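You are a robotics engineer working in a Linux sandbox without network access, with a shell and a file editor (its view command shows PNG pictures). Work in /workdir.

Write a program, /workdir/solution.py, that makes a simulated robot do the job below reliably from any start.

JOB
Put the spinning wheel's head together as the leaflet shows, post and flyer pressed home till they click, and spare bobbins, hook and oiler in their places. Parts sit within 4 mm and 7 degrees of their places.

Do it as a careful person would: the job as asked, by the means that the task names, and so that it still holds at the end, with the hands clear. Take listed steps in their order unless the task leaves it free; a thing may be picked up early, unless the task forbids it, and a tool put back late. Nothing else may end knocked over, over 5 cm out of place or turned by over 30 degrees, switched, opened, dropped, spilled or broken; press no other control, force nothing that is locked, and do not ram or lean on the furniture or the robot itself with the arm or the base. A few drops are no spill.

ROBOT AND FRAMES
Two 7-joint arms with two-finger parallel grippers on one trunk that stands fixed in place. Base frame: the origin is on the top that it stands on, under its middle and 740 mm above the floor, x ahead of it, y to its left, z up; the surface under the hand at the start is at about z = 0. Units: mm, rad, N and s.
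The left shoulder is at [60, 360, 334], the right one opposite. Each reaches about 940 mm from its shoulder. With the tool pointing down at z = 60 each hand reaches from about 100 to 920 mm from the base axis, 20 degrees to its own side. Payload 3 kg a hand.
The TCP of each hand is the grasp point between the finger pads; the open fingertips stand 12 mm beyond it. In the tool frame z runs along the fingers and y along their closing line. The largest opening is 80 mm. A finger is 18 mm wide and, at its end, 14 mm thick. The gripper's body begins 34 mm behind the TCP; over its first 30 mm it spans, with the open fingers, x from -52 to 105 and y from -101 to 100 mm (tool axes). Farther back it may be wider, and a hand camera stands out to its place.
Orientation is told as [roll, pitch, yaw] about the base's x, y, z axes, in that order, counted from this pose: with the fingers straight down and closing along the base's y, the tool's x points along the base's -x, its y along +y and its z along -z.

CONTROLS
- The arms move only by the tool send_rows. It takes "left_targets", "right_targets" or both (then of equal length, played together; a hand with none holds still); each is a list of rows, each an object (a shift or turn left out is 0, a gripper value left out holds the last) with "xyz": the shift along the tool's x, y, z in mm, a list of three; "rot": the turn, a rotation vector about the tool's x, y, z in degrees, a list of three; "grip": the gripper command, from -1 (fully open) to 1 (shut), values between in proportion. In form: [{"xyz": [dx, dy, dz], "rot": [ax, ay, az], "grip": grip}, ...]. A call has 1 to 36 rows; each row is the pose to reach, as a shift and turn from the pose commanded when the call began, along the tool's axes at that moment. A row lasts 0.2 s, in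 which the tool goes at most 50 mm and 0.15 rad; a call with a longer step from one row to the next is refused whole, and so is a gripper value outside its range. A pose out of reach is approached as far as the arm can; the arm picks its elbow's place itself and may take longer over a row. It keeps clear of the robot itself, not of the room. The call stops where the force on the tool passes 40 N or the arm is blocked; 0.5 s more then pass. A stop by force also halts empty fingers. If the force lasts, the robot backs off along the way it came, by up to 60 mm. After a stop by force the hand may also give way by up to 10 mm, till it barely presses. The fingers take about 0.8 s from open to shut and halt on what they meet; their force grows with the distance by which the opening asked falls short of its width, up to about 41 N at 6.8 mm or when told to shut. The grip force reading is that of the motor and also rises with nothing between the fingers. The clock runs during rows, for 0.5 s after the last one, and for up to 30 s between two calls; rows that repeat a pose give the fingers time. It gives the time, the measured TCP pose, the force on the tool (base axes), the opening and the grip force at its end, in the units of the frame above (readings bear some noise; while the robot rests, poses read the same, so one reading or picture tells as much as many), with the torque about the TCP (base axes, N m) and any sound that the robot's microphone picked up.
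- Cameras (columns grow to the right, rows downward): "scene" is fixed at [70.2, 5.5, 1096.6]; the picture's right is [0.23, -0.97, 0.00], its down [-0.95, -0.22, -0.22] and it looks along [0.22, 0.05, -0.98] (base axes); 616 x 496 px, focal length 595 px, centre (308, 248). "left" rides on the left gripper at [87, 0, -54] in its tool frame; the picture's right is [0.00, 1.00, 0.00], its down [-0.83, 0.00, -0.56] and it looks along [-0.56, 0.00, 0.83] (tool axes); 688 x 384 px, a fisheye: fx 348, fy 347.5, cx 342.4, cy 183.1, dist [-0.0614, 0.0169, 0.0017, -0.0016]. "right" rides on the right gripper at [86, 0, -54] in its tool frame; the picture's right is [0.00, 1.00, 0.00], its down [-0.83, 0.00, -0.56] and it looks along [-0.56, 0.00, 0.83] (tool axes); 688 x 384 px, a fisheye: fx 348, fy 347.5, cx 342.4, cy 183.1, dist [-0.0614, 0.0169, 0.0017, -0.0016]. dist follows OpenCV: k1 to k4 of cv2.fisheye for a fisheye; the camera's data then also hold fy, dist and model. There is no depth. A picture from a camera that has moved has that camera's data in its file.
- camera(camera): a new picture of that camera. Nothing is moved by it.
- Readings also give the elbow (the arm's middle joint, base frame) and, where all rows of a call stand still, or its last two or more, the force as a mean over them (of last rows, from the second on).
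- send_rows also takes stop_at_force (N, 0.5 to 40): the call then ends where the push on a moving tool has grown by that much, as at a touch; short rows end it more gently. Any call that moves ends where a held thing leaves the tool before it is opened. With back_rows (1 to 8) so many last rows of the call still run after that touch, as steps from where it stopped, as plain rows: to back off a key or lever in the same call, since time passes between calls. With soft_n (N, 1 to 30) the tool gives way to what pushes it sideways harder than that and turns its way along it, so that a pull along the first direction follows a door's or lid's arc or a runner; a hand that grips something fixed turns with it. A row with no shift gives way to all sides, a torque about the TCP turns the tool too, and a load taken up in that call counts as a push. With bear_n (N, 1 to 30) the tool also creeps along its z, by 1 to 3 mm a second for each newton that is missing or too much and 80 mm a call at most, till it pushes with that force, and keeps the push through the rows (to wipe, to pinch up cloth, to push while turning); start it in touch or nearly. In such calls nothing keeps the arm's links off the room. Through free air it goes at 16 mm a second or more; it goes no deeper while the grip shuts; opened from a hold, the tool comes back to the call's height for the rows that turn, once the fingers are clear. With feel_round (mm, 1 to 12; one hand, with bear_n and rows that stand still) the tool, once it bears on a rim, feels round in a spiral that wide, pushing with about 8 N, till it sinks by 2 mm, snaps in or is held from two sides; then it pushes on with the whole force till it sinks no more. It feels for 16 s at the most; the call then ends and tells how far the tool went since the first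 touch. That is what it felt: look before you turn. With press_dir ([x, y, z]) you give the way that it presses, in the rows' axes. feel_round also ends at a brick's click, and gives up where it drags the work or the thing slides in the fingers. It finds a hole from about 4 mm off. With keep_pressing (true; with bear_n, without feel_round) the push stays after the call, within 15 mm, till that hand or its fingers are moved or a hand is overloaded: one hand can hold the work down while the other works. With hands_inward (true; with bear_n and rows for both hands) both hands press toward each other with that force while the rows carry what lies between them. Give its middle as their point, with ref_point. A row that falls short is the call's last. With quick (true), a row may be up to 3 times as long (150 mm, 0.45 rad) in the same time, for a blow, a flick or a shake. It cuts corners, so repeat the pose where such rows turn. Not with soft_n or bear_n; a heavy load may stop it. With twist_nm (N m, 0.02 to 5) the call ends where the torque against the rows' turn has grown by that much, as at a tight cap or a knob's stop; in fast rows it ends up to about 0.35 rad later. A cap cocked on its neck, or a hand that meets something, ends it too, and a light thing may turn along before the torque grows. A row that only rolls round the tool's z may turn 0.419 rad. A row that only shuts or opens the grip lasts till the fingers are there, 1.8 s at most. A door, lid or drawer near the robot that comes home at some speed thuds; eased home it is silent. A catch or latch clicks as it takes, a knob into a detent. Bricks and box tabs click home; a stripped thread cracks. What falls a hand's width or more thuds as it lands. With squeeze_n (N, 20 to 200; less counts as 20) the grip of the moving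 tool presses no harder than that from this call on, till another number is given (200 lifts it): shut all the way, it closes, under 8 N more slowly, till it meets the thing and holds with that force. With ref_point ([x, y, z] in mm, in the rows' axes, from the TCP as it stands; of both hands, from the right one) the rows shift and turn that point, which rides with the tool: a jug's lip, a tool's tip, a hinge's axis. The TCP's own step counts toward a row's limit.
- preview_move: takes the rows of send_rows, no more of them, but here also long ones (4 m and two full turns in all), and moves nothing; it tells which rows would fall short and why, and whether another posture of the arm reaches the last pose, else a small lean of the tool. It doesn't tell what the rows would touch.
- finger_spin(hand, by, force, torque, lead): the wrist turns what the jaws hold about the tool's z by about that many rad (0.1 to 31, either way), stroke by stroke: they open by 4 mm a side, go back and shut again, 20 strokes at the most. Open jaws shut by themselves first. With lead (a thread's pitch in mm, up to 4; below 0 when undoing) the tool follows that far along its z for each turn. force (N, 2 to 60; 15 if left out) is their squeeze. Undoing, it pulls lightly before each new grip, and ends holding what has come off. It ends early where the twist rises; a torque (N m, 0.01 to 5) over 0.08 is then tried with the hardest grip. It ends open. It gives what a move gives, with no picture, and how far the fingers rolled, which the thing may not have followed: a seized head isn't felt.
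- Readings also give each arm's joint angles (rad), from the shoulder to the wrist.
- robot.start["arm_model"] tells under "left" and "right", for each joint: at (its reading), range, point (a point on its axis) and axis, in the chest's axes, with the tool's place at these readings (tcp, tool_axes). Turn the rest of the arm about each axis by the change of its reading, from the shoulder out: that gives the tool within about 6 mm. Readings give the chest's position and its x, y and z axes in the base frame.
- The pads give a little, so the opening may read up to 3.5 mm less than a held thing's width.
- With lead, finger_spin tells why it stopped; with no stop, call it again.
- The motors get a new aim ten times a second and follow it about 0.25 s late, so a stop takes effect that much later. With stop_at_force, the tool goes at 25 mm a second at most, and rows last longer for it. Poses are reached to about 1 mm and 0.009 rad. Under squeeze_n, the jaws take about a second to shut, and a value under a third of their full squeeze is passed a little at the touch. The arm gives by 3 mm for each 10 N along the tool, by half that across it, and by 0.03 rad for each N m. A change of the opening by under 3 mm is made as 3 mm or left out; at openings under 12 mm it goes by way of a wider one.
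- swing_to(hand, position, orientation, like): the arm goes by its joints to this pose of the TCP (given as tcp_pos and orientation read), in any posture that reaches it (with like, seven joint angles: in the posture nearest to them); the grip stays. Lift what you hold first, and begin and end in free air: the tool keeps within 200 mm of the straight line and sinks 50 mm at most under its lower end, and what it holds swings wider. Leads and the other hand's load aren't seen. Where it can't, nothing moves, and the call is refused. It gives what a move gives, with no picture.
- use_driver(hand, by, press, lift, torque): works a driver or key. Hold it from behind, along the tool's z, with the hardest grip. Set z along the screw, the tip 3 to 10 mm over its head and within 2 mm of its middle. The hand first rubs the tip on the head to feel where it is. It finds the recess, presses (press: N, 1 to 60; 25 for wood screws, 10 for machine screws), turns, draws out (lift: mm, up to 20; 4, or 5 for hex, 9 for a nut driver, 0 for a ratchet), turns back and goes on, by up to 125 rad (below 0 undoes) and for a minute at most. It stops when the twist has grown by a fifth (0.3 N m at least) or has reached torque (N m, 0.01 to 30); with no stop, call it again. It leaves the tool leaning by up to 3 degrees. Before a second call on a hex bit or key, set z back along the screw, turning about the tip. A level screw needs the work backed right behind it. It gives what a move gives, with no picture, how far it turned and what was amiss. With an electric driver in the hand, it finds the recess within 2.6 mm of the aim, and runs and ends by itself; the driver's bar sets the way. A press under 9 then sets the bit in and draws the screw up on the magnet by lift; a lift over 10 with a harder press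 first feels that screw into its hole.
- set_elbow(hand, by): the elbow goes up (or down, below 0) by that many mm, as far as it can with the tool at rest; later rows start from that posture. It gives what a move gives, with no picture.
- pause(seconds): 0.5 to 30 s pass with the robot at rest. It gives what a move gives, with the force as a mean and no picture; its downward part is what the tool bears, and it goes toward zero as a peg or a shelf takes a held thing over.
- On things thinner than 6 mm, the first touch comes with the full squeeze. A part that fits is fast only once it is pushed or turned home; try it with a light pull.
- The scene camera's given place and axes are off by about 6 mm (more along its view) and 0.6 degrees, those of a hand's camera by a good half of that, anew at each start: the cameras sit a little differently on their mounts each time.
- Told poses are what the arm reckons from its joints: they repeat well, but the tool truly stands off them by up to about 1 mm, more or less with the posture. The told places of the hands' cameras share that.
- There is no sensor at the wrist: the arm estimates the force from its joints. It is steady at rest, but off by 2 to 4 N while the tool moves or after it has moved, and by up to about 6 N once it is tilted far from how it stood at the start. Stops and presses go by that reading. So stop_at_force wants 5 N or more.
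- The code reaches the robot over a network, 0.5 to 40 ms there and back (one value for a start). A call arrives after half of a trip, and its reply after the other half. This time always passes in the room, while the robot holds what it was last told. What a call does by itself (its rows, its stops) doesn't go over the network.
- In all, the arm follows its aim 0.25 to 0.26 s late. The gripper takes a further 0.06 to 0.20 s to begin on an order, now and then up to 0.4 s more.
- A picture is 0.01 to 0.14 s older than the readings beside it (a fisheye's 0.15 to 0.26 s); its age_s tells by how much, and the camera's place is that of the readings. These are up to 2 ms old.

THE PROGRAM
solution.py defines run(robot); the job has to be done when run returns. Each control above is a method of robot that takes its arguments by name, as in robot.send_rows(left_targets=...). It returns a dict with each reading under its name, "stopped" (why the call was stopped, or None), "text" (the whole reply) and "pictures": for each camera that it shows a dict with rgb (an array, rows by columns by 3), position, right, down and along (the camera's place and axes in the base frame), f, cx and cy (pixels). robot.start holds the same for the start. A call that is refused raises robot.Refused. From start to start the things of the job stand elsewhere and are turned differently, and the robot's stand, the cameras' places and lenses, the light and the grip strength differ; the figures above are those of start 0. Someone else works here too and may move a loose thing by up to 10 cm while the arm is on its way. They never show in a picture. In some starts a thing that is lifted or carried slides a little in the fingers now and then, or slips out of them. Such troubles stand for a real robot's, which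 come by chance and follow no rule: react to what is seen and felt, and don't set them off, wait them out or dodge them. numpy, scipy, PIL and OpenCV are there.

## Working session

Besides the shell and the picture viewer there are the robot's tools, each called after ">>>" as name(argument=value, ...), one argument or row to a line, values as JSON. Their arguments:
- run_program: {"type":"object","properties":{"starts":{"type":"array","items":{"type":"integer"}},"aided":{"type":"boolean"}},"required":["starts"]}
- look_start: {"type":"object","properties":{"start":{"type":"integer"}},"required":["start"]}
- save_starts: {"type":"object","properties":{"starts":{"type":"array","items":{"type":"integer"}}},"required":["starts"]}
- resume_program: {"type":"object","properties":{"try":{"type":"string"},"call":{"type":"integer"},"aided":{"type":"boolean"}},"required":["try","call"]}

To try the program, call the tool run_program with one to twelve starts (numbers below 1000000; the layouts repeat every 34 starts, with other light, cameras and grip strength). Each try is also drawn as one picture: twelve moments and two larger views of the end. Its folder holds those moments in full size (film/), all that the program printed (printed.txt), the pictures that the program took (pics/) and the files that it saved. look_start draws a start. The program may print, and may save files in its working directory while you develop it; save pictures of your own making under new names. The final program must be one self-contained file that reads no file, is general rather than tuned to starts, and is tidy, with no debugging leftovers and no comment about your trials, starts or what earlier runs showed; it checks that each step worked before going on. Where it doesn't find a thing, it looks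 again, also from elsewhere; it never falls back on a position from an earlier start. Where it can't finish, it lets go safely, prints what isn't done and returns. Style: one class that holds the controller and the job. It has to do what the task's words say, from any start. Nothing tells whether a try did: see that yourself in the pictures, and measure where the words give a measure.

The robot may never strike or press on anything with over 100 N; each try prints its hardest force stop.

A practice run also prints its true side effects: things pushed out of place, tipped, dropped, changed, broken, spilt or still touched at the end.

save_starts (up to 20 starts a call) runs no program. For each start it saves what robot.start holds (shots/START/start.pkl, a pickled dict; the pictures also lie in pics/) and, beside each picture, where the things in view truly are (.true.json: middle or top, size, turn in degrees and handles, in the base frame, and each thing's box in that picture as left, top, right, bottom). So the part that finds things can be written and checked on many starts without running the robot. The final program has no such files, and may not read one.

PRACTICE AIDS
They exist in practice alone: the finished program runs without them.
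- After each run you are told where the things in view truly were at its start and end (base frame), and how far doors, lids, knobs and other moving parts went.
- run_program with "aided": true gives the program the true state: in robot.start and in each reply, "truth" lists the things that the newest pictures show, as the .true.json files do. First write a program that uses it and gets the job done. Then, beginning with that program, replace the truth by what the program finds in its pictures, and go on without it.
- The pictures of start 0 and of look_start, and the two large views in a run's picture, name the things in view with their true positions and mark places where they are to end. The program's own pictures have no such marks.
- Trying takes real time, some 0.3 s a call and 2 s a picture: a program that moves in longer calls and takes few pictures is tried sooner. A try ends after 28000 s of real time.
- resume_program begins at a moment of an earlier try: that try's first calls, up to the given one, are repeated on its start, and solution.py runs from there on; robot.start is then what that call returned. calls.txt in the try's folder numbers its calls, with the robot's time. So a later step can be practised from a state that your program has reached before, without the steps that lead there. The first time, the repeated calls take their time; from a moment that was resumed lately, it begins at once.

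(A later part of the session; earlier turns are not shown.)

```bash
cd /workdir/my; cat src/1_geom.py src/2_models.py
```

```text
"""Assemble the spinning wheel's head as its leaflet shows.

Every thing is known by a small solid model. The models are matched to the
pictures to find the things, and they serve to keep the arms clear of them.
Lengths are in mm; a pose is a 4 x 4 matrix; a part's own z runs along its axis.
"""
from collections import namedtuple
from contextlib import suppress
from functools import partial
from heapq import merge
from itertools import islice
from types import SimpleNamespace

import cv2
import numpy as np
from scipy import ndimage
from scipy.spatial.transform import Rotation
from scipy.stats import theilslopes

X, Y, Z = np.eye(3)


# ---------------------------------------------------------------- poses

def shift(x=0.0, y=0.0, z=0.0):
    T = np.eye(4)
    T[:3, 3] = x, y, z
    return T


def turn(axis, degrees):
    T = np.eye(4)
    T[:3, :3] = Rotation.from_rotvec(np.radians(degrees) * np.asarray(axis, float)).as_matrix()
    return T


def twist(v):
    """The pose of a shift (three values) and a rotation vector (three more)."""
    T = shift(*v[:3])
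    T[:3, :3] = Rotation.from_rotvec(v[3:6]).as_matrix()
    return T


def untwist(T):
    return np.r_[T[:3, 3], Rotation.from_matrix(T[:3, :3]).as_rotvec()]


def inverse(T):
    out = np.zeros_like(T)
    out[..., :3, :3] = np.swapaxes(T[..., :3, :3], -1, -2)
    out[..., :3, 3] = -np.einsum('...ji,...j->...i', T[..., :3, :3], T[..., :3, 3])
    out[..., 3, 3] = 1
    return out


def carry(T, points):
    """Points (n, 3) taken through one pose or through a stack of poses."""
    return np.asarray(points, float) @ np.swapaxes(T[..., :3, :3], -1, -2) + T[..., None, :3, 3]


def spot(T, point=(0, 0, 0)):
    return T[..., :3, :3] @ np.asarray(point, float) + T[..., :3, 3]


def unit(v):
    return v / np.maximum(np.linalg.norm(v, axis=-1, keepdims=True), 1e-9)


def frame(origin, z, x_hint):
    z = unit(np.asarray(z, float))
    y = unit(np.cross(z, x_hint))
    T = shift(*origin)
    T[:3, :3] = np.c_[np.cross(y, z), y, z]
    return T


def levelled(T):
    """The nearest pose that stands flat on the table."""
    return frame(spot(T) * (1, 1, 0), Z, T[:3, 0])


def between(A, B, share):
    return A @ twist(share * untwist(inverse(A) @ B))


def angle(a, b):
    return np.degrees(np.arccos(np.clip(np.sum(unit(a) * unit(b), -1), -1, 1)))


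# ---------------------------------------------------------------- solids

Solid = namedtuple('Solid', 'pose half round top fillet corner stuff')
Rim = namedtuple('Rim', 'pose half round')
Solids = namedtuple('Solids', 'axes centre half round')


def box(x, y, z, stuff, fillet=0.0, corner=0.0, at=np.eye(4)):
    span = np.array([x, y, z], float)
    return Solid(at @ shift(*span.mean(1)), np.ptp(span, axis=1) / 2, False, 0.0, fillet, corner, stuff)


def rod(z0, z1, radius, stuff, top=None, fillet=0.0, at=np.eye(4)):
    """A cylinder along z, or a cone if the radius at its top is given."""
    half = np.array([radius, radius, (z1 - z0) / 2], float)
    return Solid(at @ shift(z=(z0 + z1) / 2), half, True, radius if top is None else top, fillet, 0.0, stuff)


def hole(at, width, length=None):
    """The rim of a round or oblong hole that opens toward the z of its pose."""
    return Rim(at, np.array([length or width, width]) / 2, length is None)


def pack(placed):
    """Pairs of a pose and a list of solids, as arrays."""
    poses = np.array([T @ s.pose for T, solids in placed for s in solids]).reshape(-1, 4, 4)
    flat = [s for _, solids in placed for s in solids]
    half = np.array([[(s.half[0] + s.top) / 2] * 2 + [s.half[2]] if s.round else s.half for s in flat])
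    return Solids(poses[:, :3, :3], poses[:, :3, 3], half.reshape(-1, 3), np.array([s.round for s in flat], bool))


def pick_out(solids, keep):
    return Solids(*(a[keep] for a in solids))


def local(solids, points):
    """Points (n, 3) in the axes of each solid: three arrays (n, m)."""
    origin = np.einsum('mji,mj->im', solids.axes, solids.centre)
    return [(points @ solids.axes[:, :, i].T - origin[i]).astype(np.float32) for i in range(3)]


def distances(solids, points):
    """Signed distance from each point to each solid."""
    x, y, z = local(solids, points)
    hx, hy, hz = solids.half.T.astype(np.float32)
    a = np.where(solids.round, np.hypot(x, y), np.abs(x)) - hx
    b = np.where(solids.round, np.float32(-1e4), np.abs(y) - hy)
    c = np.abs(z) - hz
    outside = np.sqrt(np.maximum(a, 0) ** 2 + np.maximum(b, 0) ** 2 + np.maximum(c, 0) ** 2)
    return outside + np.minimum(np.maximum(np.maximum(a, b), c), 0)


def clearance(solids, centres, radii, enough=40.0):
    """Least gap between each set of balls (k, n, 3) and the solids, at most `enough`."""
    gaps = np.full(len(centres), float(enough))
    for i in range(0, len(centres), 16):
        points = centres[i:i + 16].reshape(-1, 3)
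        reach = np.tile(radii, len(points) // len(radii))
        middle = (points.min(0) + points.max(0)) / 2
        span = (np.linalg.norm(points - middle, axis=1) + reach).max()
        near = pick_out(solids, distances(solids, middle[None])[0] < span + enough)
        if len(near.centre):
            gap = (distances(near, points).min(1) - reach).reshape(-1, len(radii)).min(1)
            gaps[i:i + 16] = np.minimum(gap, enough)
    return gaps


def hidden(solids, eye, points, slack=0.7):
    """Whether a solid lies on the line from each point to the eye."""
    if not len(points) or not len(solids.centre):
        return np.zeros(len(points), bool)
    start = local(solids, points + slack * unit(eye - points))
    step = [e - s for e, s in zip(local(solids, eye[None]), start)]
    half = np.maximum(solids.half.T - 0.15, 0.05).astype(np.float32)
    with np.errstate(divide='ignore', invalid='ignore'):
        ends = [((-h - s) / d, (h - s) / d) for h, s, d in zip(half, start, step)]
        enter, leave = [np.minimum(*e) for e in ends], [np.maximum(*e) for e in ends]
        a = step[0] ** 2 + step[1] ** 2
        b = start[0] * step[0] + start[1] * step[1]
        root = np.sqrt(b * b - a * (start[0] ** 2 + start[1] ** 2 - half[0] ** 2))
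        first = np.where(solids.round, (-b - root) / a, np.maximum(enter[0], enter[1]))
        last = np.where(solids.round, (-b + root) / a, np.minimum(leave[0], leave[1]))
        return (np.maximum(np.maximum(first, enter[2]), 0) < np.minimum(np.minimum(last, leave[2]), 1)).any(1)


def fill(solids, size=6.0):
    """Balls (x, y, z, radius) that cover the outside of some solids."""
    balls = []
    for s in solids:
        r = min(size, s.half[:2].min())
        inner = np.maximum(s.half - r, 0)
        axes = [np.linspace(-h, h, int(np.ceil(h / max(r, 3) * 1.2)) + 1) for h in inner]
        if s.round:
            ring = np.linspace(0, 2 * np.pi, max(int(inner[0] / r * 4), 1), endpoint=False)
            points = np.array([(inner[0] * np.cos(a), inner[0] * np.sin(a), z) for a in ring for z in axes[2]])
        else:
            points = np.stack(np.meshgrid(*axes), -1).reshape(-1, 3)
            points = points[(np.abs(points) >= inner - 1e-6).any(1)]
        balls.append(np.c_[carry(s.pose, points), np.full(len(points), r)])
    return np.vstack(balls)


def lowest(solids):
    """The height of the lowest point of some solids."""
    up = np.abs(solids.axes[:, 2])
    of_rods = up[:, 2] * solids.half[:, 2] + np.hypot(up[:, 0], up[:, 1]) * solids.half[:, 0]
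    return (solids.centre[:, 2] - np.where(solids.round, of_rods, np.sum(up * solids.half, 1))).min()
# ---------------------------------------------------------------- the things

Model = namedtuple('Model', 'solids rims')
ALONG_X = turn(Y, 90)
FLIP = turn(X, 180)
BASE_TOP, BOARD_TOP = 30.0, 20.0
MORTISE, OILER_HOLE, HOOK_HOLE = (-60, -40), (-115, 45), (-60, 45)
PIN_HOLES = (25, 45), (105, 45)
POST_TOP, BORE, TENON = 128.0, 96.0, 23.0
SHAFT, WHORL = 146.0, 24.0


def bobbin(stuff, radius):
    return Model([rod(-42.5, -35.3, 25.7, 'beech', fillet=2), rod(-35.3, 35.3, radius, stuff),
                  rod(35.3, 42.5, 25.7, 'beech', fillet=2)],
                 [hole(shift(z=42.5), 9.6), hole(FLIP @ shift(z=42.5), 9.6)])


def slab(length, width, height, stuff, fillet=0.0, corner=0.0, at=np.eye(4)):
    return box((-length / 2, length / 2), (-width / 2, width / 2), (0, height), stuff, fillet, corner, at)


PIN = Model([rod(-59, 58.5, 4, 'steel', fillet=0.5)], [])
MODELS = {
    'base': Model([slab(290, 160, BASE_TOP, 'mahogany', 4, 20)],
                  [hole(shift(*MORTISE, BASE_TOP), 24.3, 30.4), hole(shift(*OILER_HOLE, BASE_TOP), 25.8),
                   hole(shift(*HOOK_HOLE, BASE_TOP), 15.8)] + [hole(shift(*p, BASE_TOP), 9.4) for p in PIN_HOLES]),
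    'spindle board': Model([slab(220, 215, BOARD_TOP, 'beech', 1.7, 8), box((45, 57), (-82.5, -52.5), (20, 49), 'beech')],
                           [hole(shift(-75, 77.5, BOARD_TOP), 26.2), hole(shift(0, 2.5, BOARD_TOP), 9.6),
                            hole(shift(75, 2.5, BOARD_TOP), 24.4, 30.6)]),
    'bobbin board': Model([slab(220, 215, BOARD_TOP, 'beech', 1.7, 8)]
                          + [box((x, x + 6), (-22, 78), (20, 32), 'beech') for x in (-88, -30)], []),
    'post': Model([box((-18, 18), (-20, 20), (0, POST_TOP), 'mahogany', 4),
                   box((-15, 15), (-12, 12), (-TENON, 0), 'mahogany', 1)],
                  [hole(turn(Z, a) @ shift(18, 0, BORE) @ ALONG_X, d) for a in (0, 180) for d in (8.6, 17.3)]
                  + [hole(shift(z=POST_TOP), 9)]),
    'spindle': Model([rod(-24, -20.8, 21, 'beech'), rod(-20.8, -12.3, 15.2, 'beech'), rod(-12.3, -9.8, 26.8, 'beech'),
                      rod(-9.8, -3, 19, 'beech'), rod(-3, 0, 27, 'beech'), rod(0, SHAFT, 4, 'steel', fillet=1.5)], []),
    'washer': Model([rod(-2.5, 2.5, 14, 'black', fillet=0.5)], [hole(shift(z=2.5), 10), hole(FLIP @ shift(z=2.5), 10)]),
    'empty bobbin': bobbin('beech', 10.3),
    'red bobbin': bobbin('red', 21.4),
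    'green bobbin': bobbin('green', 21.4),
    'flyer': Model([box((-8.5, 8.5), (-43.5, 43.5), (0, 20), 'mahogany', 2), rod(20, 40, 8, 'brass'),
                    box((-5, 5), (-43.5, -33), (-80, 0), 'mahogany', 2), box((-5, 5), (33, 43.5), (-80, 0), 'mahogany', 2)],
                   [hole(FLIP, 9.5)]),
    'knob': Model([rod(-18, 0, 3.8, 'beech'), rod(0, 5, 6.7, 'beech', top=11), rod(5, 16.6, 11, 'beech'),
                   rod(16.6, 22, 11, 'beech', top=7)], []),
    'inner pin': PIN,
    'outer pin': PIN,
    'hook': Model([rod(0, 54, 7, 'blue', fillet=1), rod(54, 108, 0.8, 'steel')], []),
    'oiler': Model([rod(0, 50, 12, 'yellow', fillet=1), rod(50, 56, 12, 'yellow', top=6), rod(56, 63, 6, 'red'),
                    rod(63, 80, 6, 'red', top=1.6)], []),
}

TOPS = {'base': BASE_TOP, 'spindle board': BOARD_TOP, 'bobbin board': BOARD_TOP}

# The seats that the boards have for their parts.
SEATS = {
    'spindle board': {'spindle': shift(-60.3, -67.5, 47) @ ALONG_X, 'hook': shift(-75, 2.5, 6),
                      'inner pin': shift(0, 77.5, 65), 'outer pin': shift(75, 77.5, 65)},
    'bobbin board': {'washer': shift(-85, -66.7, 25) @ ALONG_X, 'empty bobbin': shift(12.5, -65.5, 45.7) @ ALONG_X,
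                     'flyer': shift(-16.8, 27.3, 38) @ ALONG_X,
                     'red bobbin': shift(70, 2.6, 62.5), 'green bobbin': shift(70, 77.6, 62.5)},
}

# How a thing may rest on a flat top: the tilt of its axis, and its roll about that axis.
UPRIGHT_OR_LYING = (0, 0), (90, 0)
RESTS = {'post': ((0, 0), (180, 0), (90, 0), (90, 90)), 'spindle': ((0, 0), (99, 0)), 'flyer': ((88, 0),),
         'knob': ((0, 0), (180, 0), (78, 0)), 'inner pin': ((90, 0),), 'outer pin': ((90, 0),),
         **dict.fromkeys(('washer', 'empty bobbin', 'red bobbin', 'green bobbin', 'hook', 'oiler'), UPRIGHT_OR_LYING),
         **dict.fromkeys(TOPS, ((0, 0),))}

# The tilts at which a part is set down, so that it neither rolls nor topples.
STEADY = {'post': (0, 90), 'knob': (0,), 'oiler': (0,), 'hook': (0, 90), 'spindle': (0,), 'washer': (0,),
          **dict.fromkeys(('empty bobbin', 'red bobbin', 'green bobbin'), (0,))}

# Spots on the base and on a board where a part can be set down.
CLEARINGS = {'base': [(x, y, BASE_TOP) for x in (-15, 40, 95) for y in (-45, 0)],
             'spindle board': [(x, y, BOARD_TOP) for x in (-37, 37) for y in (-15, 35)]}

# Where the parts belong on the base.
POST = shift(*MORTISE, BASE_TOP)
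AXLE = POST @ shift(-18, 0, BORE) @ ALONG_X
PLACES = {'post': POST, 'spindle': AXLE, 'washer': AXLE @ shift(z=38.5), 'empty bobbin': AXLE @ shift(z=83.5),
          'flyer': AXLE @ shift(z=130), 'knob': POST @ shift(z=POST_TOP),
          'inner pin': shift(*PIN_HOLES[0], 65), 'outer pin': shift(*PIN_HOLES[1], 65),
          'red bobbin': shift(*PIN_HOLES[0], 72.5), 'green bobbin': shift(*PIN_HOLES[1], 72.5),
          'oiler': shift(*OILER_HOLE, 6), 'hook': shift(*HOOK_HOLE, 6)}


def short_of(name, mm):
    """The shift that takes a part back along its way in."""
    return shift(z=-mm if name == 'spindle' else mm)


def combined(placed):
    """One model of several, each at its pose."""
    return Model(*([piece._replace(pose=T @ piece.pose) for T, model in placed for piece in model[kind]] for kind in (0, 1)))


def easel(front, width):
    """A leaflet on its stand, from the pose of the middle of its front edge, with x pointing back."""
    sides = -width / 2, width / 2
    return [box((0, 30), sides, (0, 300), 'paper', at=front @ turn(Y, 26.8)), box((40, 200), sides, (0, 70), 'paper', at=front),
            box((100, 170), sides, (0, 190), 'paper', at=front)]


def middle_of(model):
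    solids = pack([(np.eye(4), model.solids)])
    return np.average(solids.centre, 0, solids.half.prod(1))


def resting(model, tilt, roll):
    T = turn(Y, tilt) @ turn(Z, roll)
    return shift(*-spot(T, middle_of(model))[:2], -lowest(pack([(T, model.solids)]))) @ T


def settled(model, T, tops):
    """The pose into which a part tips when it is let down on the table and on some flat solids."""
    balls, middle = fill(model.solids, 4), middle_of(model)
    tips = np.array([np.eye(4)] + [turn(axis, degrees) for axis in ANY_ROLL[::3, :3, 0] for degrees in (1.5, 5)])
    for _ in range(20):
        poses = shift(*spot(T, middle)) @ tips @ shift(*-spot(T, middle)) @ T
        centres = carry(poses, balls[:, :3])
        x, y, _ = local(tops, centres.reshape(-1, 3))
        above = (np.abs(x) < tops.half[:, 0]) & (np.abs(y) < tops.half[:, 1])
        ground = np.max(above * (tops.centre[:, 2] + tops.half[:, 2]), 1).reshape(len(poses), -1)
        lifts = np.max(ground + balls[:, 3] - centres[..., 2], 1)
        best = np.argmin(lifts - 0.2 * (np.arange(len(tips)) == 0))
        T = shift(z=lifts[best]) @ poses[best]
        if not best:
            break
    return T


# A hold is the tool's pose in a part's frame. With the fingers in the way, the part has to be let go
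# `early` mm before it is home; a hold whose `early` is None serves only to move the part elsewhere.
# In a narrow place the fingers come in a pose that is `askew`, and turn the part as they shut.
Hold = namedtuple('Hold', 'pose width cost early askew', defaults=[None])
# A part looks the same after any of its `turns`; its tip meets the way in `entry` mm before it is home.
Part = namedtuple('Part', 'holds turns squeeze entry')
ANY_ROLL = np.array([turn(Z, roll) for roll in range(0, 360, 15)])
HALF_TURNS = ANY_ROLL[::12]
REVERSIBLE = 'washer', 'empty bobbin', 'red bobbin', 'green bobbin', 'inner pin', 'outer pin'
THREADED = 'washer', 'empty bobbin', 'flyer'


def holds(height, width, pitches, cost=0.0, short=0.0, rolls=(0,), early=0.0):
    """Holds across a part: down its axis at pitch 0, else leaning over, with the camera on either side."""
    return [Hold(turn(Z, roll) @ shift(z=height) @ turn(Y, side * pitch + 180) @ shift(z=-short), width, cost, early)
            for pitch in pitches for side in ((1, -1) if pitch else (1,)) for roll in rolls]


def low_holds(height, width, pitches, cost, early=0.0):
    """Holds across a round part that keep the fingertips just off what it lies on."""
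    return [hold for pitch in pitches for hold in holds(
        height, width, [pitch], cost, 12 - (width / 2 - 1 - 7 * np.cos(np.radians(pitch))) / np.sin(np.radians(pitch)), early=early)]


def pinches(height, width, radius, cost=0.0, early=0.0):
    """Holds from the side that close along a part's axis."""
    return [Hold(frame((radius, 0, height), -X, side * Y), width, cost, early) for side in (1, -1)]


def skewed(straight, axis, degrees):
    """Holds for which the fingers come turned either way about an axis of the tool."""
    return [hold._replace(askew=hold.pose @ turn(axis, skew), cost=3, early=None) for hold in straight for skew in (degrees, -degrees)]


def opening(hold):
    return min(hold.width + (14 if hold.askew is None else 25), 80)


def post_holds(roll, width):
    def across(z, pitches):
        return holds(z, width, pitches, abs(z - 60) / 40, 9, [roll], None)

    return (holds(110, width, (0, 15, 30, 45, 60, 75), rolls=[roll]) + holds(85, width, (60, 75, 90), rolls=[roll])
            + holds(62, width, (60, 75, 90), 0.2, 6, [roll]) + [hold for z in (10, 37, 62, 90, 120) for hold in across(z, (55, 90, 125))]
            + skewed(across(20, (90,)) + across(62, (65, 90)) + across(100, (65, 90)), X, 17)
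            + skewed(across(8, (105, 120)) + across(120, (60, 75)), Z, 20))


POST_HANDLES = holds(60, 40, (60, 75, 90)) + holds(110, 40, (0, 30, 45, 60, 75)) + holds(110, 36, (0, 30, 45, 60, 75), rolls=[90])
SHAFT_HANDLES = holds(SHAFT - 2, 8, (45, 60, 75))
PIN_PART = Part(holds(48, 8, (0, 15, 30), 0.2) + holds(15, 8, (45, 60), 0.1) + holds(45, 8, (45, 60, 75, 90), 0.4)
                + low_holds(0, 8, (90,), 0.5, None) + low_holds(20, 8, (90, 75), 0.5) + low_holds(48, 8, (90, 75, 62), 1), ANY_ROLL, 200, 24)
SPARE_BOBBIN = Part(holds(39, 52, (0, 15, 30, 45), short=3) + holds(20, 43, (45, 60, 75, 90), 0.6), ANY_ROLL, 200, 94)
PARTS = {
    'post': Part(post_holds(0, 40) + post_holds(90, 36), HALF_TURNS, 200, TENON),
    'spindle': Part(holds(-10, 54, (105, 120), short=-2) + holds(45, 8, (60, 75, 90, 105, 120), 0.5, early=64)
                    + holds(75, 8, (75, 90, 105), 0.9, early=94), ANY_ROLL, 200, SHAFT),
    'washer': Part(holds(5, 28, (90,), short=8, early=2.5) + holds(4, 28, (75,), short=10, early=5)
                   + pinches(0, 5, 18.5, 0.8, 35) + holds(10.5, 28, (0,), 1.5, early=90), ANY_ROLL, 20, 110),
    'empty bobbin': Part(holds(0, 20.6, (90,)) + holds(-8, 20.6, (75,), 0.3) + holds(8, 20.6, (105,), 0.3)
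                         + holds(39, 52, (30, 45, 60, 75, 90), 0.8) + holds(39, 52, (0,), 1.0, 3, early=None)
                         + pinches(39, 7.2, 25, 1.0) + pinches(-39, 7.2, 25, 1.5, 35), ANY_ROLL, 200, 105),
    'flyer': Part(holds(31.5, 16, (90, 75), short=3, rolls=(0, 15, -15)) + holds(33, 16, (100, 108), 0.1, 4, (0, 10, -10))
                  + holds(35, 16, (60, 45), 0.4) + holds(31.5, 16, (90,), 0.5, 5.5) + holds(32.5, 16, (78,), 0.6, 7)
                  + [hold._replace(pose=shift(y=38.2) @ hold.pose) for hold in holds(-25, 10.5, (90,), 1, 7, (0, 180), None)],
                  HALF_TURNS, 200, 16),
    'knob': Part(holds(16, 22, (0, 15)) + holds(17, 22, (30, 45, 60)) + holds(13, 22, (75, 90, 105), 0.3, 4)
                 + pinches(2, 40, 5, 0, None), ANY_ROLL, 20, 18),
    'inner pin': PIN_PART,
    'outer pin': PIN_PART,
    'red bobbin': SPARE_BOBBIN,
    'green bobbin': SPARE_BOBBIN,
    'oiler': Part(holds(50, 24, (0, 15), early=4) + holds(47, 24, (30,), early=4) + holds(43, 24, (45, 60, 75), 0.1, early=4)
                  + holds(50, 24, (15, 30), 0.8, early=14) + low_holds(43, 24, (45, 60, 75, 90), 0.8, 14),
                  ANY_ROLL, 20, 24),
    'hook': Part(holds(46, 14, (40, 50, 60, 70, 80), early=4) + low_holds(42, 14, (45, 60, 75, 90), 0.8, 14)
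                 + holds(85, 1.6, (0, 15, 30), 3.0), ANY_ROLL, 200, 24),
}
```

```bash
cd /workdir/my; cat src/3_vision.py src/4_arm.py
```

```text
# ---------------------------------------------------------------- pictures

Outline = namedtuple('Outline', 'points outward along run weight')

# A tint is the logarithm of green over red and of blue over green, less that of the table.
# Each stuff has a range from matt to shiny, and a tolerance.
TABLE_TINT = -0.46, -0.87
TINTS = {'table': ((-0.04, -0.25), (0.03, 0.1), 0.03), 'beech': ((0.11, 0.2), (0.2, 0.4), 0.035),
         'mahogany': ((-0.35, 0.05), (-0.08, 0.6), 0.06), 'red': ((-1.3, 0.65), (-0.55, 0.45), 0.13),
         'green': ((1.05, -0.2), (0.7, 0.1), 0.13), 'blue': ((0.45, 0.75), (0.7, 1.05), 0.08),
         'yellow': ((0.12, -0.4), (0.21, -0.05), 0.045), 'brass': ((0.02, -0.3), (0.2, 0.0), 0.05),
         'steel': ((0.22, 0.45), (0.42, 0.8), 0.06), 'black': ((0.15, 0.35), (0.3, 0.7), 0.06),
         'paper': ((0.35, 0.68), (0.42, 0.83), 0.06)}


def sought(names, model, pose, sigma, axes, hand=None):
    """A model to be matched, and how many mm and degrees it may be off along some axes; if held, in the tool's frame."""
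    return SimpleNamespace(names=names, model=model, pose=pose, hand=hand, axes=axes, sigma=np.r_[sigma[:3], np.radians(sigma[3:])])


def read_picture(picture):
    """A picture with its lens and its told pose."""
    left, _, right = np.linalg.svd(np.array([picture['right'], picture['down'], picture['along']], float).T)
    told = shift(*picture['position'])
    told[:3, :3] = left @ right
    return SimpleNamespace(
        rgb=picture['rgb'], image=cv2.GaussianBlur(picture['rgb'].astype(np.float32), (0, 0), 0.7), told=told,
        focal=np.array([picture['f'], picture.get('fy', picture['f'])]),
        centre=np.array([picture['cx'], picture['cy']], float),
        lens=np.array(picture['dist']) if picture.get('model') == 'fisheye' else None)


def tints(rgb):
    return np.diff(np.log(cv2.GaussianBlur(rgb.astype(np.float32), (0, 0), 1.0) + 8), axis=2)


def table_tint(rgb):
    """The tint of the table, which is the most common one near its usual value."""
    values, tint = tints(rgb)[::4, ::4].reshape(-1, 2), np.array(TABLE_TINT)
    for width in (0.07, 0.05, 0.04, 0.03, 0.03, 0.03):
        weights = np.exp(-0.5 * np.sum(((values - tint) / (width, 3 * width)) ** 2, 1)) + 1e-9
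        tint = np.average(values, 0, weights)
    return tint.astype(np.float32)


def likeness(tint, stuff):
    """From 0 to 1, how much tints look like a stuff."""
    matt, shiny, tolerance = TINTS[stuff]
    scale = np.float32([tolerance, 3 * tolerance])
    off, way = (tint - np.float32(matt)) / scale, np.float32(np.subtract(shiny, matt)) / scale
    off = off - np.clip(off @ way / (way @ way), 0, 1)[..., None] * way
    return np.exp(-0.5 * np.sum(off * off, -1))


def bend(lens, theta):
    t2 = theta * theta
    return theta * (1 + t2 * (lens[0] + t2 * (lens[1] + t2 * (lens[2] + t2 * lens[3]))))


def project(view, seen):
    """Pixels of points that are given in the camera's axes."""
    r = np.hypot(seen[..., 0], seen[..., 1]) + 1e-9
    if view.lens is None:
        scale = 1 / np.maximum(seen[..., 2], 1e-3)
    else:
        scale = bend(view.lens, np.minimum(np.arctan2(r, seen[..., 2]), 1.4)) / r
    return seen[..., :2] * scale[..., None] * view.focal + view.centre


def in_picture(view, pixels, border=3):
    rows, columns = view.image.shape[:2]
    inside = (pixels > border).all(-1) & (pixels[..., 0] < columns - 1 - border) & (pixels[..., 1] < rows - 1 - border)
    if view.lens is not None:
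        inside &= np.linalg.norm(pixels - view.centre, axis=-1) < 345 - border
    return inside


def sample(image, pixels):
    """Values of an image at any array of pixel positions."""
    flat = pixels.reshape(-1, 2).astype(np.float32)
    padded = np.zeros(((len(flat) // 1024 + 1) * 1024, 2), np.float32)
    padded[:len(flat)] = flat
    values = cv2.remap(image, padded.reshape(-1, 1024, 2), None, cv2.INTER_LINEAR, borderMode=cv2.BORDER_REPLICATE)
    return values.reshape(len(padded), -1)[:len(flat)].reshape(pixels.shape[:-1] + image.shape[2:])


def perimeter(half, is_round, corner, step):
    """Runs of points and outward normals round a circle or a rectangle."""
    def arc(centre, radius, start, sweep):
        count = max(int(radius * sweep / step), 4)
        a = start + (np.arange(count) + 0.5) * sweep / count
        normals = np.c_[np.cos(a), np.sin(a), np.zeros(count)]
        return centre + radius * normals, normals

    if is_round:
        return [arc(np.zeros(3), half[0], 0, 2 * np.pi)]
    runs = []
    for quarter, (normal, side) in enumerate(((X, Y), (Y, -X), (-X, -Y), (-Y, X))):
        reach, length = np.abs(normal[:2]) @ half[:2], np.abs(side[:2]) @ half[:2] - max(corner, 1)
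        s = np.linspace(-length, length, max(int(2 * length / step), 3))[:, None]
        runs.append((normal * reach + s * side, np.tile(normal, (len(s), 1))))
        if corner:
            runs.append(arc(normal * (reach - corner) + side * length, corner, quarter * np.pi / 2, np.pi / 2))
    return runs


def outline(model, eye, step):
    """Points along the edges that a model shows to an eye, both in the model's frame."""
    runs = []

    def edge(at, e, points, first, second, fillet, is_hole=False):
        along = np.cross(first, second)
        sight = e - points
        facing = (np.sum(first * sight, 1) > 0).astype(int) + (np.sum(second * sight, 1) > 0)
        outward = unit(np.cross(along, sight))
        outward *= np.where(np.sum(outward * (first + second), 1) < 0, -1, 1)[:, None]
        bulge = np.where((facing == 2)[:, None], unit(first + second), outward)
        weight = np.where(facing == 0, 0, np.where((facing == 1) | is_hole, 1, 0.4))
        if is_hole:
            weight = weight * (e[2] > 0)
        keep(at, points + fillet * (bulge - first - second), outward, along, weight)

    def keep(at, points, outward, along, weight):
        runs.append((carry(at, points), outward @ at[:3, :3].T, along @ at[:3, :3].T,
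                     np.full(len(points), len(runs)), weight))

    for s in model.solids:
        e = spot(inverse(s.pose), eye)
        for end in (-1, 1):
            half = np.array([s.top, s.top]) if s.round and end > 0 else s.half
            for points, normals in perimeter(half, s.round, s.corner, step):
                edge(s.pose, e, points + end * s.half[2] * Z, np.tile(end * Z, (len(points), 1)), normals, s.fillet)
        length = max(s.half[2] - s.fillet - 0.5, 0.5)
        z = np.linspace(-length, length, max(int(2 * length / step), 3))[:, None]
        ones = np.ones_like(z)
        if s.round:
            slope, middle = (s.top - s.half[0]) / (2 * s.half[2]), (s.top + s.half[0]) / 2
            ratio = (middle + slope * e[2]) / max(np.hypot(e[0], e[1]), 1e-6)
            for a in np.arctan2(e[1], e[0]) + np.array([-1, 1]) * np.arccos(ratio) if abs(ratio) < 1 else ():
                radial = np.array([np.cos(a), np.sin(a), 0])
                keep(s.pose, (middle + slope * z) * radial + z * Z, ones * unit(radial - slope * Z),
                     ones * unit(Z + slope * radial), ones[:, 0])
        elif not s.corner:
            for a, b in ((1, 1), (1, -1), (-1, 1), (-1, -1)):
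                edge(s.pose, e, s.half * (a, b, 0) + z * Z, ones * a * X, ones * b * Y, s.fillet)
    for rim in model.rims:
        e = spot(inverse(rim.pose), eye)
        for points, normals in perimeter(rim.half, rim.round, 0, step):
            edge(rim.pose, e, points, np.tile(Z, (len(points), 1)), -normals, 0, True)
    whole = Outline(*(np.concatenate(column) for column in zip(*runs)))
    return Outline(*(column[whole.weight > 0] for column in whole))


def drawn(view, seen, outward, along):
    """Pixels and unit normals of an outline that is given in the camera's axes."""
    pixels = project(view, seen)
    tangent = project(view, seen + 0.1 * along) - pixels
    normals = unit(np.stack([tangent[..., 1], -tangent[..., 0]], -1))
    side = np.sum(normals * (project(view, seen + 0.1 * outward) - pixels), -1)
    return pixels, normals * np.where(side < 0, -1, 1)[..., None]


def edge_profiles(view, pixels, normals, run, reach):
    """Contrast across each outline point, every half pixel; a change of hue counts more than one of light."""
    offsets = np.arange(-reach - 1.5, reach + 1.6, 0.5)
    colours = sample(view.image, pixels[:, None] + offsets[:, None] * normals[:, None])
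    total, count = colours.copy(), np.ones((len(run), 1, 1), np.float32)
    for k in (1, 2, 3):
        linked = ((run[k:] == run[:-k]) & (np.linalg.norm(pixels[k:] - pixels[:-k], axis=1) < 3 * k))[:, None, None]
        total[k:] += linked * colours[:-k]
        total[:-k] += linked * colours[k:]
        count[k:] += linked
        count[:-k] += linked
    colours = total / count
    change, mean = (colours[:, 4:] - colours[:, :-4]), colours.mean(1, keepdims=True)
    light = np.sum(change * unit(mean), -1)
    hue = np.maximum(np.sum(change ** 2, -1) - light ** 2, 0)
    return offsets[2:-2], np.sqrt(light ** 2 + 5 * hue) / (np.linalg.norm(mean, axis=-1) + 40)


def nearest_edges(view, pixels, normals, run, reach):
    """How far along its normal each outline point is from an edge in the picture, and how clear that edge is."""
    offsets, contrast = edge_profiles(view, pixels, normals, run, reach)
    before, here, after = contrast[:, :-2], contrast[:, 1:-1], contrast[:, 2:]
    offsets = offsets[1:-1]
    clear = np.where((here >= before) & (here > after), here ** 2 / (here ** 2 + 0.07 ** 2), 0)
    best = np.argmax(clear * np.exp(-0.7 * (offsets / reach) ** 2), 1)
    rows = np.arange(len(best))
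    a, b, c = before[rows, best], here[rows, best], after[rows, best]
    return offsets[best] + 0.25 * (a - c) / np.minimum(a - 2 * b + c, -1e-6) * (clear[rows, best] > 0), clear[rows, best]


def silhouettes(view, eye, placed):
    """The pixels that some solids cover, each list of them at its pose."""
    mask = np.zeros(view.image.shape[:2], np.uint8)
    for T, solids in placed:
        for s in solids:
            ring = np.vstack([points for points, _ in perimeter(s.half, s.round, 0, s.half[:2].max() / 4)])
            seen = carry(inverse(eye) @ T @ s.pose, np.vstack([ring + z * s.half[2] * Z for z in np.linspace(-1, 1, 5)]))
            seen = seen[seen[:, 2] > 0.2 * np.linalg.norm(seen, axis=1)]
            if len(seen):
                cv2.fillConvexPoly(mask, cv2.convexHull(project(view, seen).round().astype(np.int32)), 1)
    return cv2.dilate(mask, np.ones((3, 3))) > 0


def template(model, T, cell):
    """Points just within a resting model and just beside it, by stuff and height; those beside it weigh against."""
    solids = pack([(T, model.solids)])
    reach = np.abs(solids.axes) @ solids.half[..., None]
    low, high = (solids.centre - reach[..., 0]).min(0), (solids.centre + reach[..., 0]).max(0)
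    flat = np.stack(np.meshgrid(*(np.arange(low[i] - 4 * cell, high[i] + 4 * cell, cell / 2) for i in (0, 1))), -1).reshape(-1, 2)
    heights = np.arange(high[2] - 3, 0, -max(high[2] / 7, 8)) if high[2] > 8 else [high[2] / 2]
    stuffs = np.array([s.stuff for s in model.solids])
    layers, covered = [], np.zeros(len(flat), bool)
    for z in heights:
        gaps = distances(solids, np.c_[flat, np.full(len(flat), z)])
        for stuff in np.unique(stuffs):
            gap = gaps[:, stuffs == stuff].min(1)
            within, beside = (gap < 0.5) & ~covered, (gap > 0.7 * cell) & (gap < 3 * cell) & ~covered
            if within.any() and beside.any():
                share = np.sqrt(within.sum())
                weights = share * (within / within.sum() - beside / beside.sum())
                layers.append((stuff, z, flat[within | beside], weights[within | beside]))
        covered |= gaps.min(1) < -3
    total = sum(weights[weights > 0].sum() for *_, weights in layers)
    return [(stuff, z, points, weights / total) for stuff, z, points, weights in layers]


def chart(area, cell):
    """The x and y of a grid over an area."""
    return np.dstack(np.meshgrid(*(np.arange(*span, cell, dtype=np.float32) for span in area), indexing='ij'))


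def around(points, margin):
    """The area about some points."""
    return tuple(zip(points.min(0)[:2] - margin - 20, points.max(0)[:2] + margin + 20))
# ---------------------------------------------------------------- the arms

HANDS = 'left', 'right'
POINTING_DOWN = np.diag([-1.0, 1.0, -1.0])
CAMERA_MOUNT = frame((86.6, 0, -53.9), (-0.5624, 0, 0.8269), Y)

# Link lengths (along, offset, twist in quarter turns) and how each arm counts its joints.
LINKS = (0, 0, 0), (0, 0, -1), (0, 316, 1), (82.5, 0, 1), (-82.5, 384, -1), (0, 0, 1), (88, 207, 1)
JOINT_SIGN = {'left': np.array([-1, 1, -1, -1, -1, -1, -1.0]), 'right': np.array([1, 1, 1, -1, 1, -1, 1.0])}
JOINT_ZERO = np.array([0, 0, 0, 0, 0, np.pi, np.pi])

# Balls (link, x, y, z, radius) that cover the right arm from the shoulder to the wrist; the left is its mirror image.
ARM_BALLS = np.array([
    (0, 0, -65, 0, 60), (0, 0, -25, -60, 60), (0, 0, 0, -120, 60), (0, 0, 0, -170, 60),
    (1, 0, 0, 25, 58), (1, 0, 0, 70, 58), (1, 0, -65, 30, 58), (1, 0, -120, 0, 58), (1, 0, -170, 0, 58),
    (2, 0, 0, -110, 60), (2, 20, 10, -60, 56), (2, 82, 55, 0, 56), (2, 82, 20, 0, 56),
    (3, 0, 0, 20, 56), (3, 0, 0, 55, 56), (3, -45, 35, 25, 56), (3, -82, 70, 0, 58), (3, -82, 110, 0, 58),
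    (4, 0, 0, -225, 58), (4, 0, 45, -180, 48), (4, 0, 80, -135, 34), (4, 0, 85, -95, 36), (4, 0, 85, -55, 40),
    (4, 0, 75, 0, 54), (4, 0, 45, 0, 54),
    (5, 0, 0, 0, 52), (5, 45, 10, 0, 52), (5, 88, 35, 0, 48), (5, 88, -10, 0, 48),
    (6, 0, 0, -160, 47), (6, 0, 0, -135, 47),
    (6, 40, 40, -128, 24), (6, 40, -40, -128, 24), (6, -40, 40, -128, 24), (6, -40, -40, -128, 24)], float)
ARM_LINK = ARM_BALLS[:, 0].astype(int)
MIRROR = {'left': np.where(ARM_LINK[:, None] % 2, (1, 1, -1), (1, -1, 1)), 'right': 1}

HAND_BODY = [box((-21, 21), (-103, 103), (-110, -34), 'robot'), box((-54, -21), (-15, 15), (-82, -43), 'black')]
HAND_BALLS = np.array(
    [(x, y, -40, 6) for x in (-15, 15) for y in np.linspace(-97, 97, 19)]
    + [(x, y, z, 7) for x in (-15, 15) for y in (-96, 96) for z in (-54, -70)]
    + [(0, y, z, r) for y in np.linspace(-80, 80, 9) for z, r in ((-55, 22), (-88, 27))]
    + [(x, y, z, 5) for x in (-49, -34) for y in (-10, 10) for z in (-48, -62, -77)] + [(-40, 0, -60, 16)]
    + [(x, y, z, 4.5) for x, z in ((75.5, -62.5), (84, -57), (92.5, -52), (98, -59.5), (103, -67.5)) for y in (-10, 0, 10)]
    + [(89, 0, -69, 16), (68, 0, -79, 9), (50, 0, -86, 9), (32, 0, -92, 12)], float)

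HAND_HULL = np.array([(0, y, -70, 42) for y in (-68, -23, 23, 68)] + [(0, y, -8, 24) for y in (-40, 0, 40)]
                     + [(94, 0, -65, 24), (-36, 0, -62, 26)], float)

# The table, the wall behind it, the camera's mast and the arms' feet.
ROOM = ([box((-70, 800), (-3000, 3000), (-100, 0), 'table'), box((745, 900), (-3000, 3000), (-100, 2000), 'wall'),
         rod(0, 75, 50, 'robot'), box((-110, 78), (-30, 30), (70, 105), 'robot'),
         rod(0, 900, 20, 'robot', at=shift(z=95) @ turn(Y, -12))]
        + [rod(0, 300, 60, 'robot', at=shift(60, y)) for y in (-360, 360)]
        + [rod(0, 130, 76, 'robot', at=shift(60, y)) for y in (-360, 360)]
        + [box((-98, 60), (y - 97, y + 97), (0, 110), 'robot') for y in (-360, 360)])
TRUNK = pack([(np.eye(4), ROOM[2:])])


def finger_balls(width):
    section = (3.2, 9, 3), (7, 9, 3), (11, 9, 3), (3.2, 2, 3), (11, 2, 3), (3.2, -4, 3), (11, -4, 3), \
        (14, -11, 4.5), (18, -18, 5), (20, -27, 6.5)
    return np.array([(x * (max(r + 5, 9.2) - r), side * (width / 2 + y), z, r)
                     for side in (-1, 1) for x in (-1, 0, 1) for y, z, r in section])


def finger_solids(width):
    solids = []
    for side in (np.eye(4), turn(Z, 180)):
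        at = side @ shift(y=width / 2)
        solids += [box((-9, 9), (0, 9), (-6, 12), 'black', at=at), box((-9, 9), (9, 14), (-6, 12), 'robot', at=at),
                   box((-11, 11), (-6, 6), (-12, 10), 'robot', at=at @ shift(0, 15, -11) @ turn(X, 32)),
                   box((-11, 11), (12, 27), (-36, -17), 'robot', at=at)]
    return solids


def link_poses(arm, joints):
    """The poses (n, 7, 4, 4) of an arm's links; the last is the tool's."""
    q = np.atleast_2d(joints) * arm.sign + JOINT_ZERO
    cos, sin = np.cos(q)[..., None], np.sin(q)[..., None]
    x, y, z, p = (np.tile(v, (len(q), 1)) for v in (X, Y, Z, arm.shoulder))
    poses = np.zeros((len(q), 7, 4, 4))
    poses[..., 3, 3] = 1
    for i, (along, offset, quarter) in enumerate(LINKS):
        if quarter:
            y, z = quarter * z, -quarter * y
        p = p + along * x + offset * z
        x, y = cos[:, i] * x + sin[:, i] * y, cos[:, i] * y - sin[:, i] * x
        poses[:, i, :3] = np.stack([x, y, z, p], -1)
    return poses


def postures(arm, tools, count=72):
    """All joint sets (n, k, 7) that reach the tool poses, and each one's room to its limits."""
    def dot(a, b):
        return np.sum(a * b, -1)

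    last = np.linspace(arm.low[6], arm.high[6], count + 2)[1:-1] * arm.sign[6] + JOINT_ZERO[6]
    tx, ty, tz, tp = (tools[:, None, :3, i] for i in range(4))
    x6 = np.cos(last)[:, None] * tx - np.sin(last)[:, None] * ty
    wrist = tp - 207 * tz - 88 * x6 - arm.shoulder
    a, b = 384 * 316 - 82.5 ** 2, 82.5 * 700
    sets = []
    with np.errstate(invalid='ignore'):
        q4 = -np.arctan2(b, a) - np.arccos((dot(wrist, wrist) - 316 ** 2 - 384 ** 2 - 2 * 82.5 ** 2) / (2 * np.hypot(a, b)))
        c4, s4 = np.cos(q4)[..., None], np.sin(q4)[..., None]
        across, along = 316 * s4 + 82.5 * c4 - 82.5, 316 * c4 - 82.5 * s4 + 384
        wx, wy = dot(wrist, x6), dot(wrist, -tz)
        for wrist_side in (1, -1):
            q6 = np.arctan2(wx, wy) + wrist_side * np.arccos(along[..., 0] / np.hypot(wx, wy))
            c6, s6 = np.cos(q6)[..., None], np.sin(q6)[..., None]
            y4, x5 = s6 * x6 - c6 * tz, c6 * x6 + s6 * tz
            x4 = (wrist - along * y4) / across
            q5 = np.arctan2(-dot(x5, np.cross(x4, y4)), dot(x5, x4))
            x3, z3 = c4 * x4 - s4 * y4, s4 * x4 + c4 * y4
            for lean in (1, -1):
                q2, q1 = lean * np.arccos(z3[..., 2]), np.arctan2(lean * z3[..., 1], lean * z3[..., 0])
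                ahead = x3[..., 0] * np.cos(q1) + x3[..., 1] * np.sin(q1)
                q3 = np.arctan2(x3[..., 1] * np.cos(q1) - x3[..., 0] * np.sin(q1), ahead * np.cos(q2) - x3[..., 2] * np.sin(q2))
                sets.append(np.stack([q1, q2, q3, q4, q5, q6, np.broadcast_to(last, q1.shape)], -1))
    middle = (arm.low + arm.high) / 2
    joints = ((np.concatenate(sets, 1) - JOINT_ZERO) * arm.sign - middle + np.pi) % (2 * np.pi) - np.pi + middle
    room = np.minimum(joints - arm.low, arm.high - joints).min(-1)
    return joints, np.nan_to_num(room, nan=-1.0)


def apart(a, b):
    """How far two postures are from each other."""
    return np.linalg.norm((a - b) * (1.0, 1.0, 0.8, 0.8, 0.4, 0.4, 0.25), axis=-1)


def strain(arm, joints):
    """How awkward postures are: near a limit, stretched out, or with the elbow far round."""
    room = np.minimum(joints - arm.low, arm.high - joints)
    return (np.sum(np.maximum(0.45 - room, 0) ** 2, -1) * 12 + 6 * np.maximum(1.2 - joints[..., 3], 0) ** 2
            + 0.15 * joints[..., 2] ** 2 + 0.12 * joints[..., 4] ** 2 + 0.1 * joints[..., 0] ** 2)


def follow(arm, joints, tools):
    """The joint sets by which an arm runs through tool poses with least motion, or None."""
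    q, path = np.array(joints, float), []
    for goal in tools:
        for _ in range(8):
            links = link_poses(arm, q)[0]
            error = np.r_[goal[:3, 3] - links[6, :3, 3],
                          300 * Rotation.from_matrix(goal[:3, :3] @ links[6, :3, :3].T).as_rotvec()]
            if np.abs(error).max() < 0.3:
                break
            axes = links[:, :3, 2] * arm.sign[:, None]
            J = np.c_[np.cross(axes, links[6, :3, 3] - links[:, :3, 3]), 300 * axes].T
            q = q + np.clip(J.T @ np.linalg.solve(J @ J.T + 25 * np.eye(6), error), -0.3, 0.3)
        else:
            return None
        path.append(q)


def relax(arm, joints):
    """The least awkward posture near the given one that holds the tool in the same pose."""
    tool = link_poses(arm, joints)[:, 6]
    q, room = (a[0] for a in postures(arm, tool, 500))
    near = (room > 0.02) & (np.abs(q - joints).max(1) < 0.3)
    return q[near][np.argmin(strain(arm, q[near]))] if near.any() else joints


def arm_balls(hand, links):
    """Centres (n, m, 3) of an arm's balls, from its link poses."""
    at = links[:, ARM_LINK]
    return np.einsum('nmij,mj->nmi', at[..., :3, :3], ARM_BALLS[:, 1:4] * MIRROR[hand]) + at[..., :3, 3]


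def ball_gaps(centres, radii, others, other_radii):
    """Least gap between two sets of balls, for each of n postures."""
    spans = np.linalg.norm(centres[:, :, None] - others[:, None], axis=-1)
    return (spans - radii[:, None] - other_radii).min((1, 2))


def shortened(chain, advance):
    """A chain of postures without its first one and without those that can be skipped."""
    way = []
    while len(chain) > 1:
        chain = chain[next(k for k in range(len(chain) - 1, 0, -1) if k == 1 or advance(chain[0], chain[k]) is chain[k]):]
        way.append(chain[0])
    return way


def subdivide(poses, step=15.0, degrees=5.0):
    """Poses in short steps along straight lines through the given ones, the first left out."""
    fine = []
    for A, B in zip(poses, poses[1:]):
        change = untwist(inverse(A) @ B)
        count = int(max(np.linalg.norm(change[:3]) / step, np.degrees(np.linalg.norm(change[3:])) / degrees)) + 1
        fine += [A @ twist(change * (i + 1) / count) for i in range(count)]
    return fine
```

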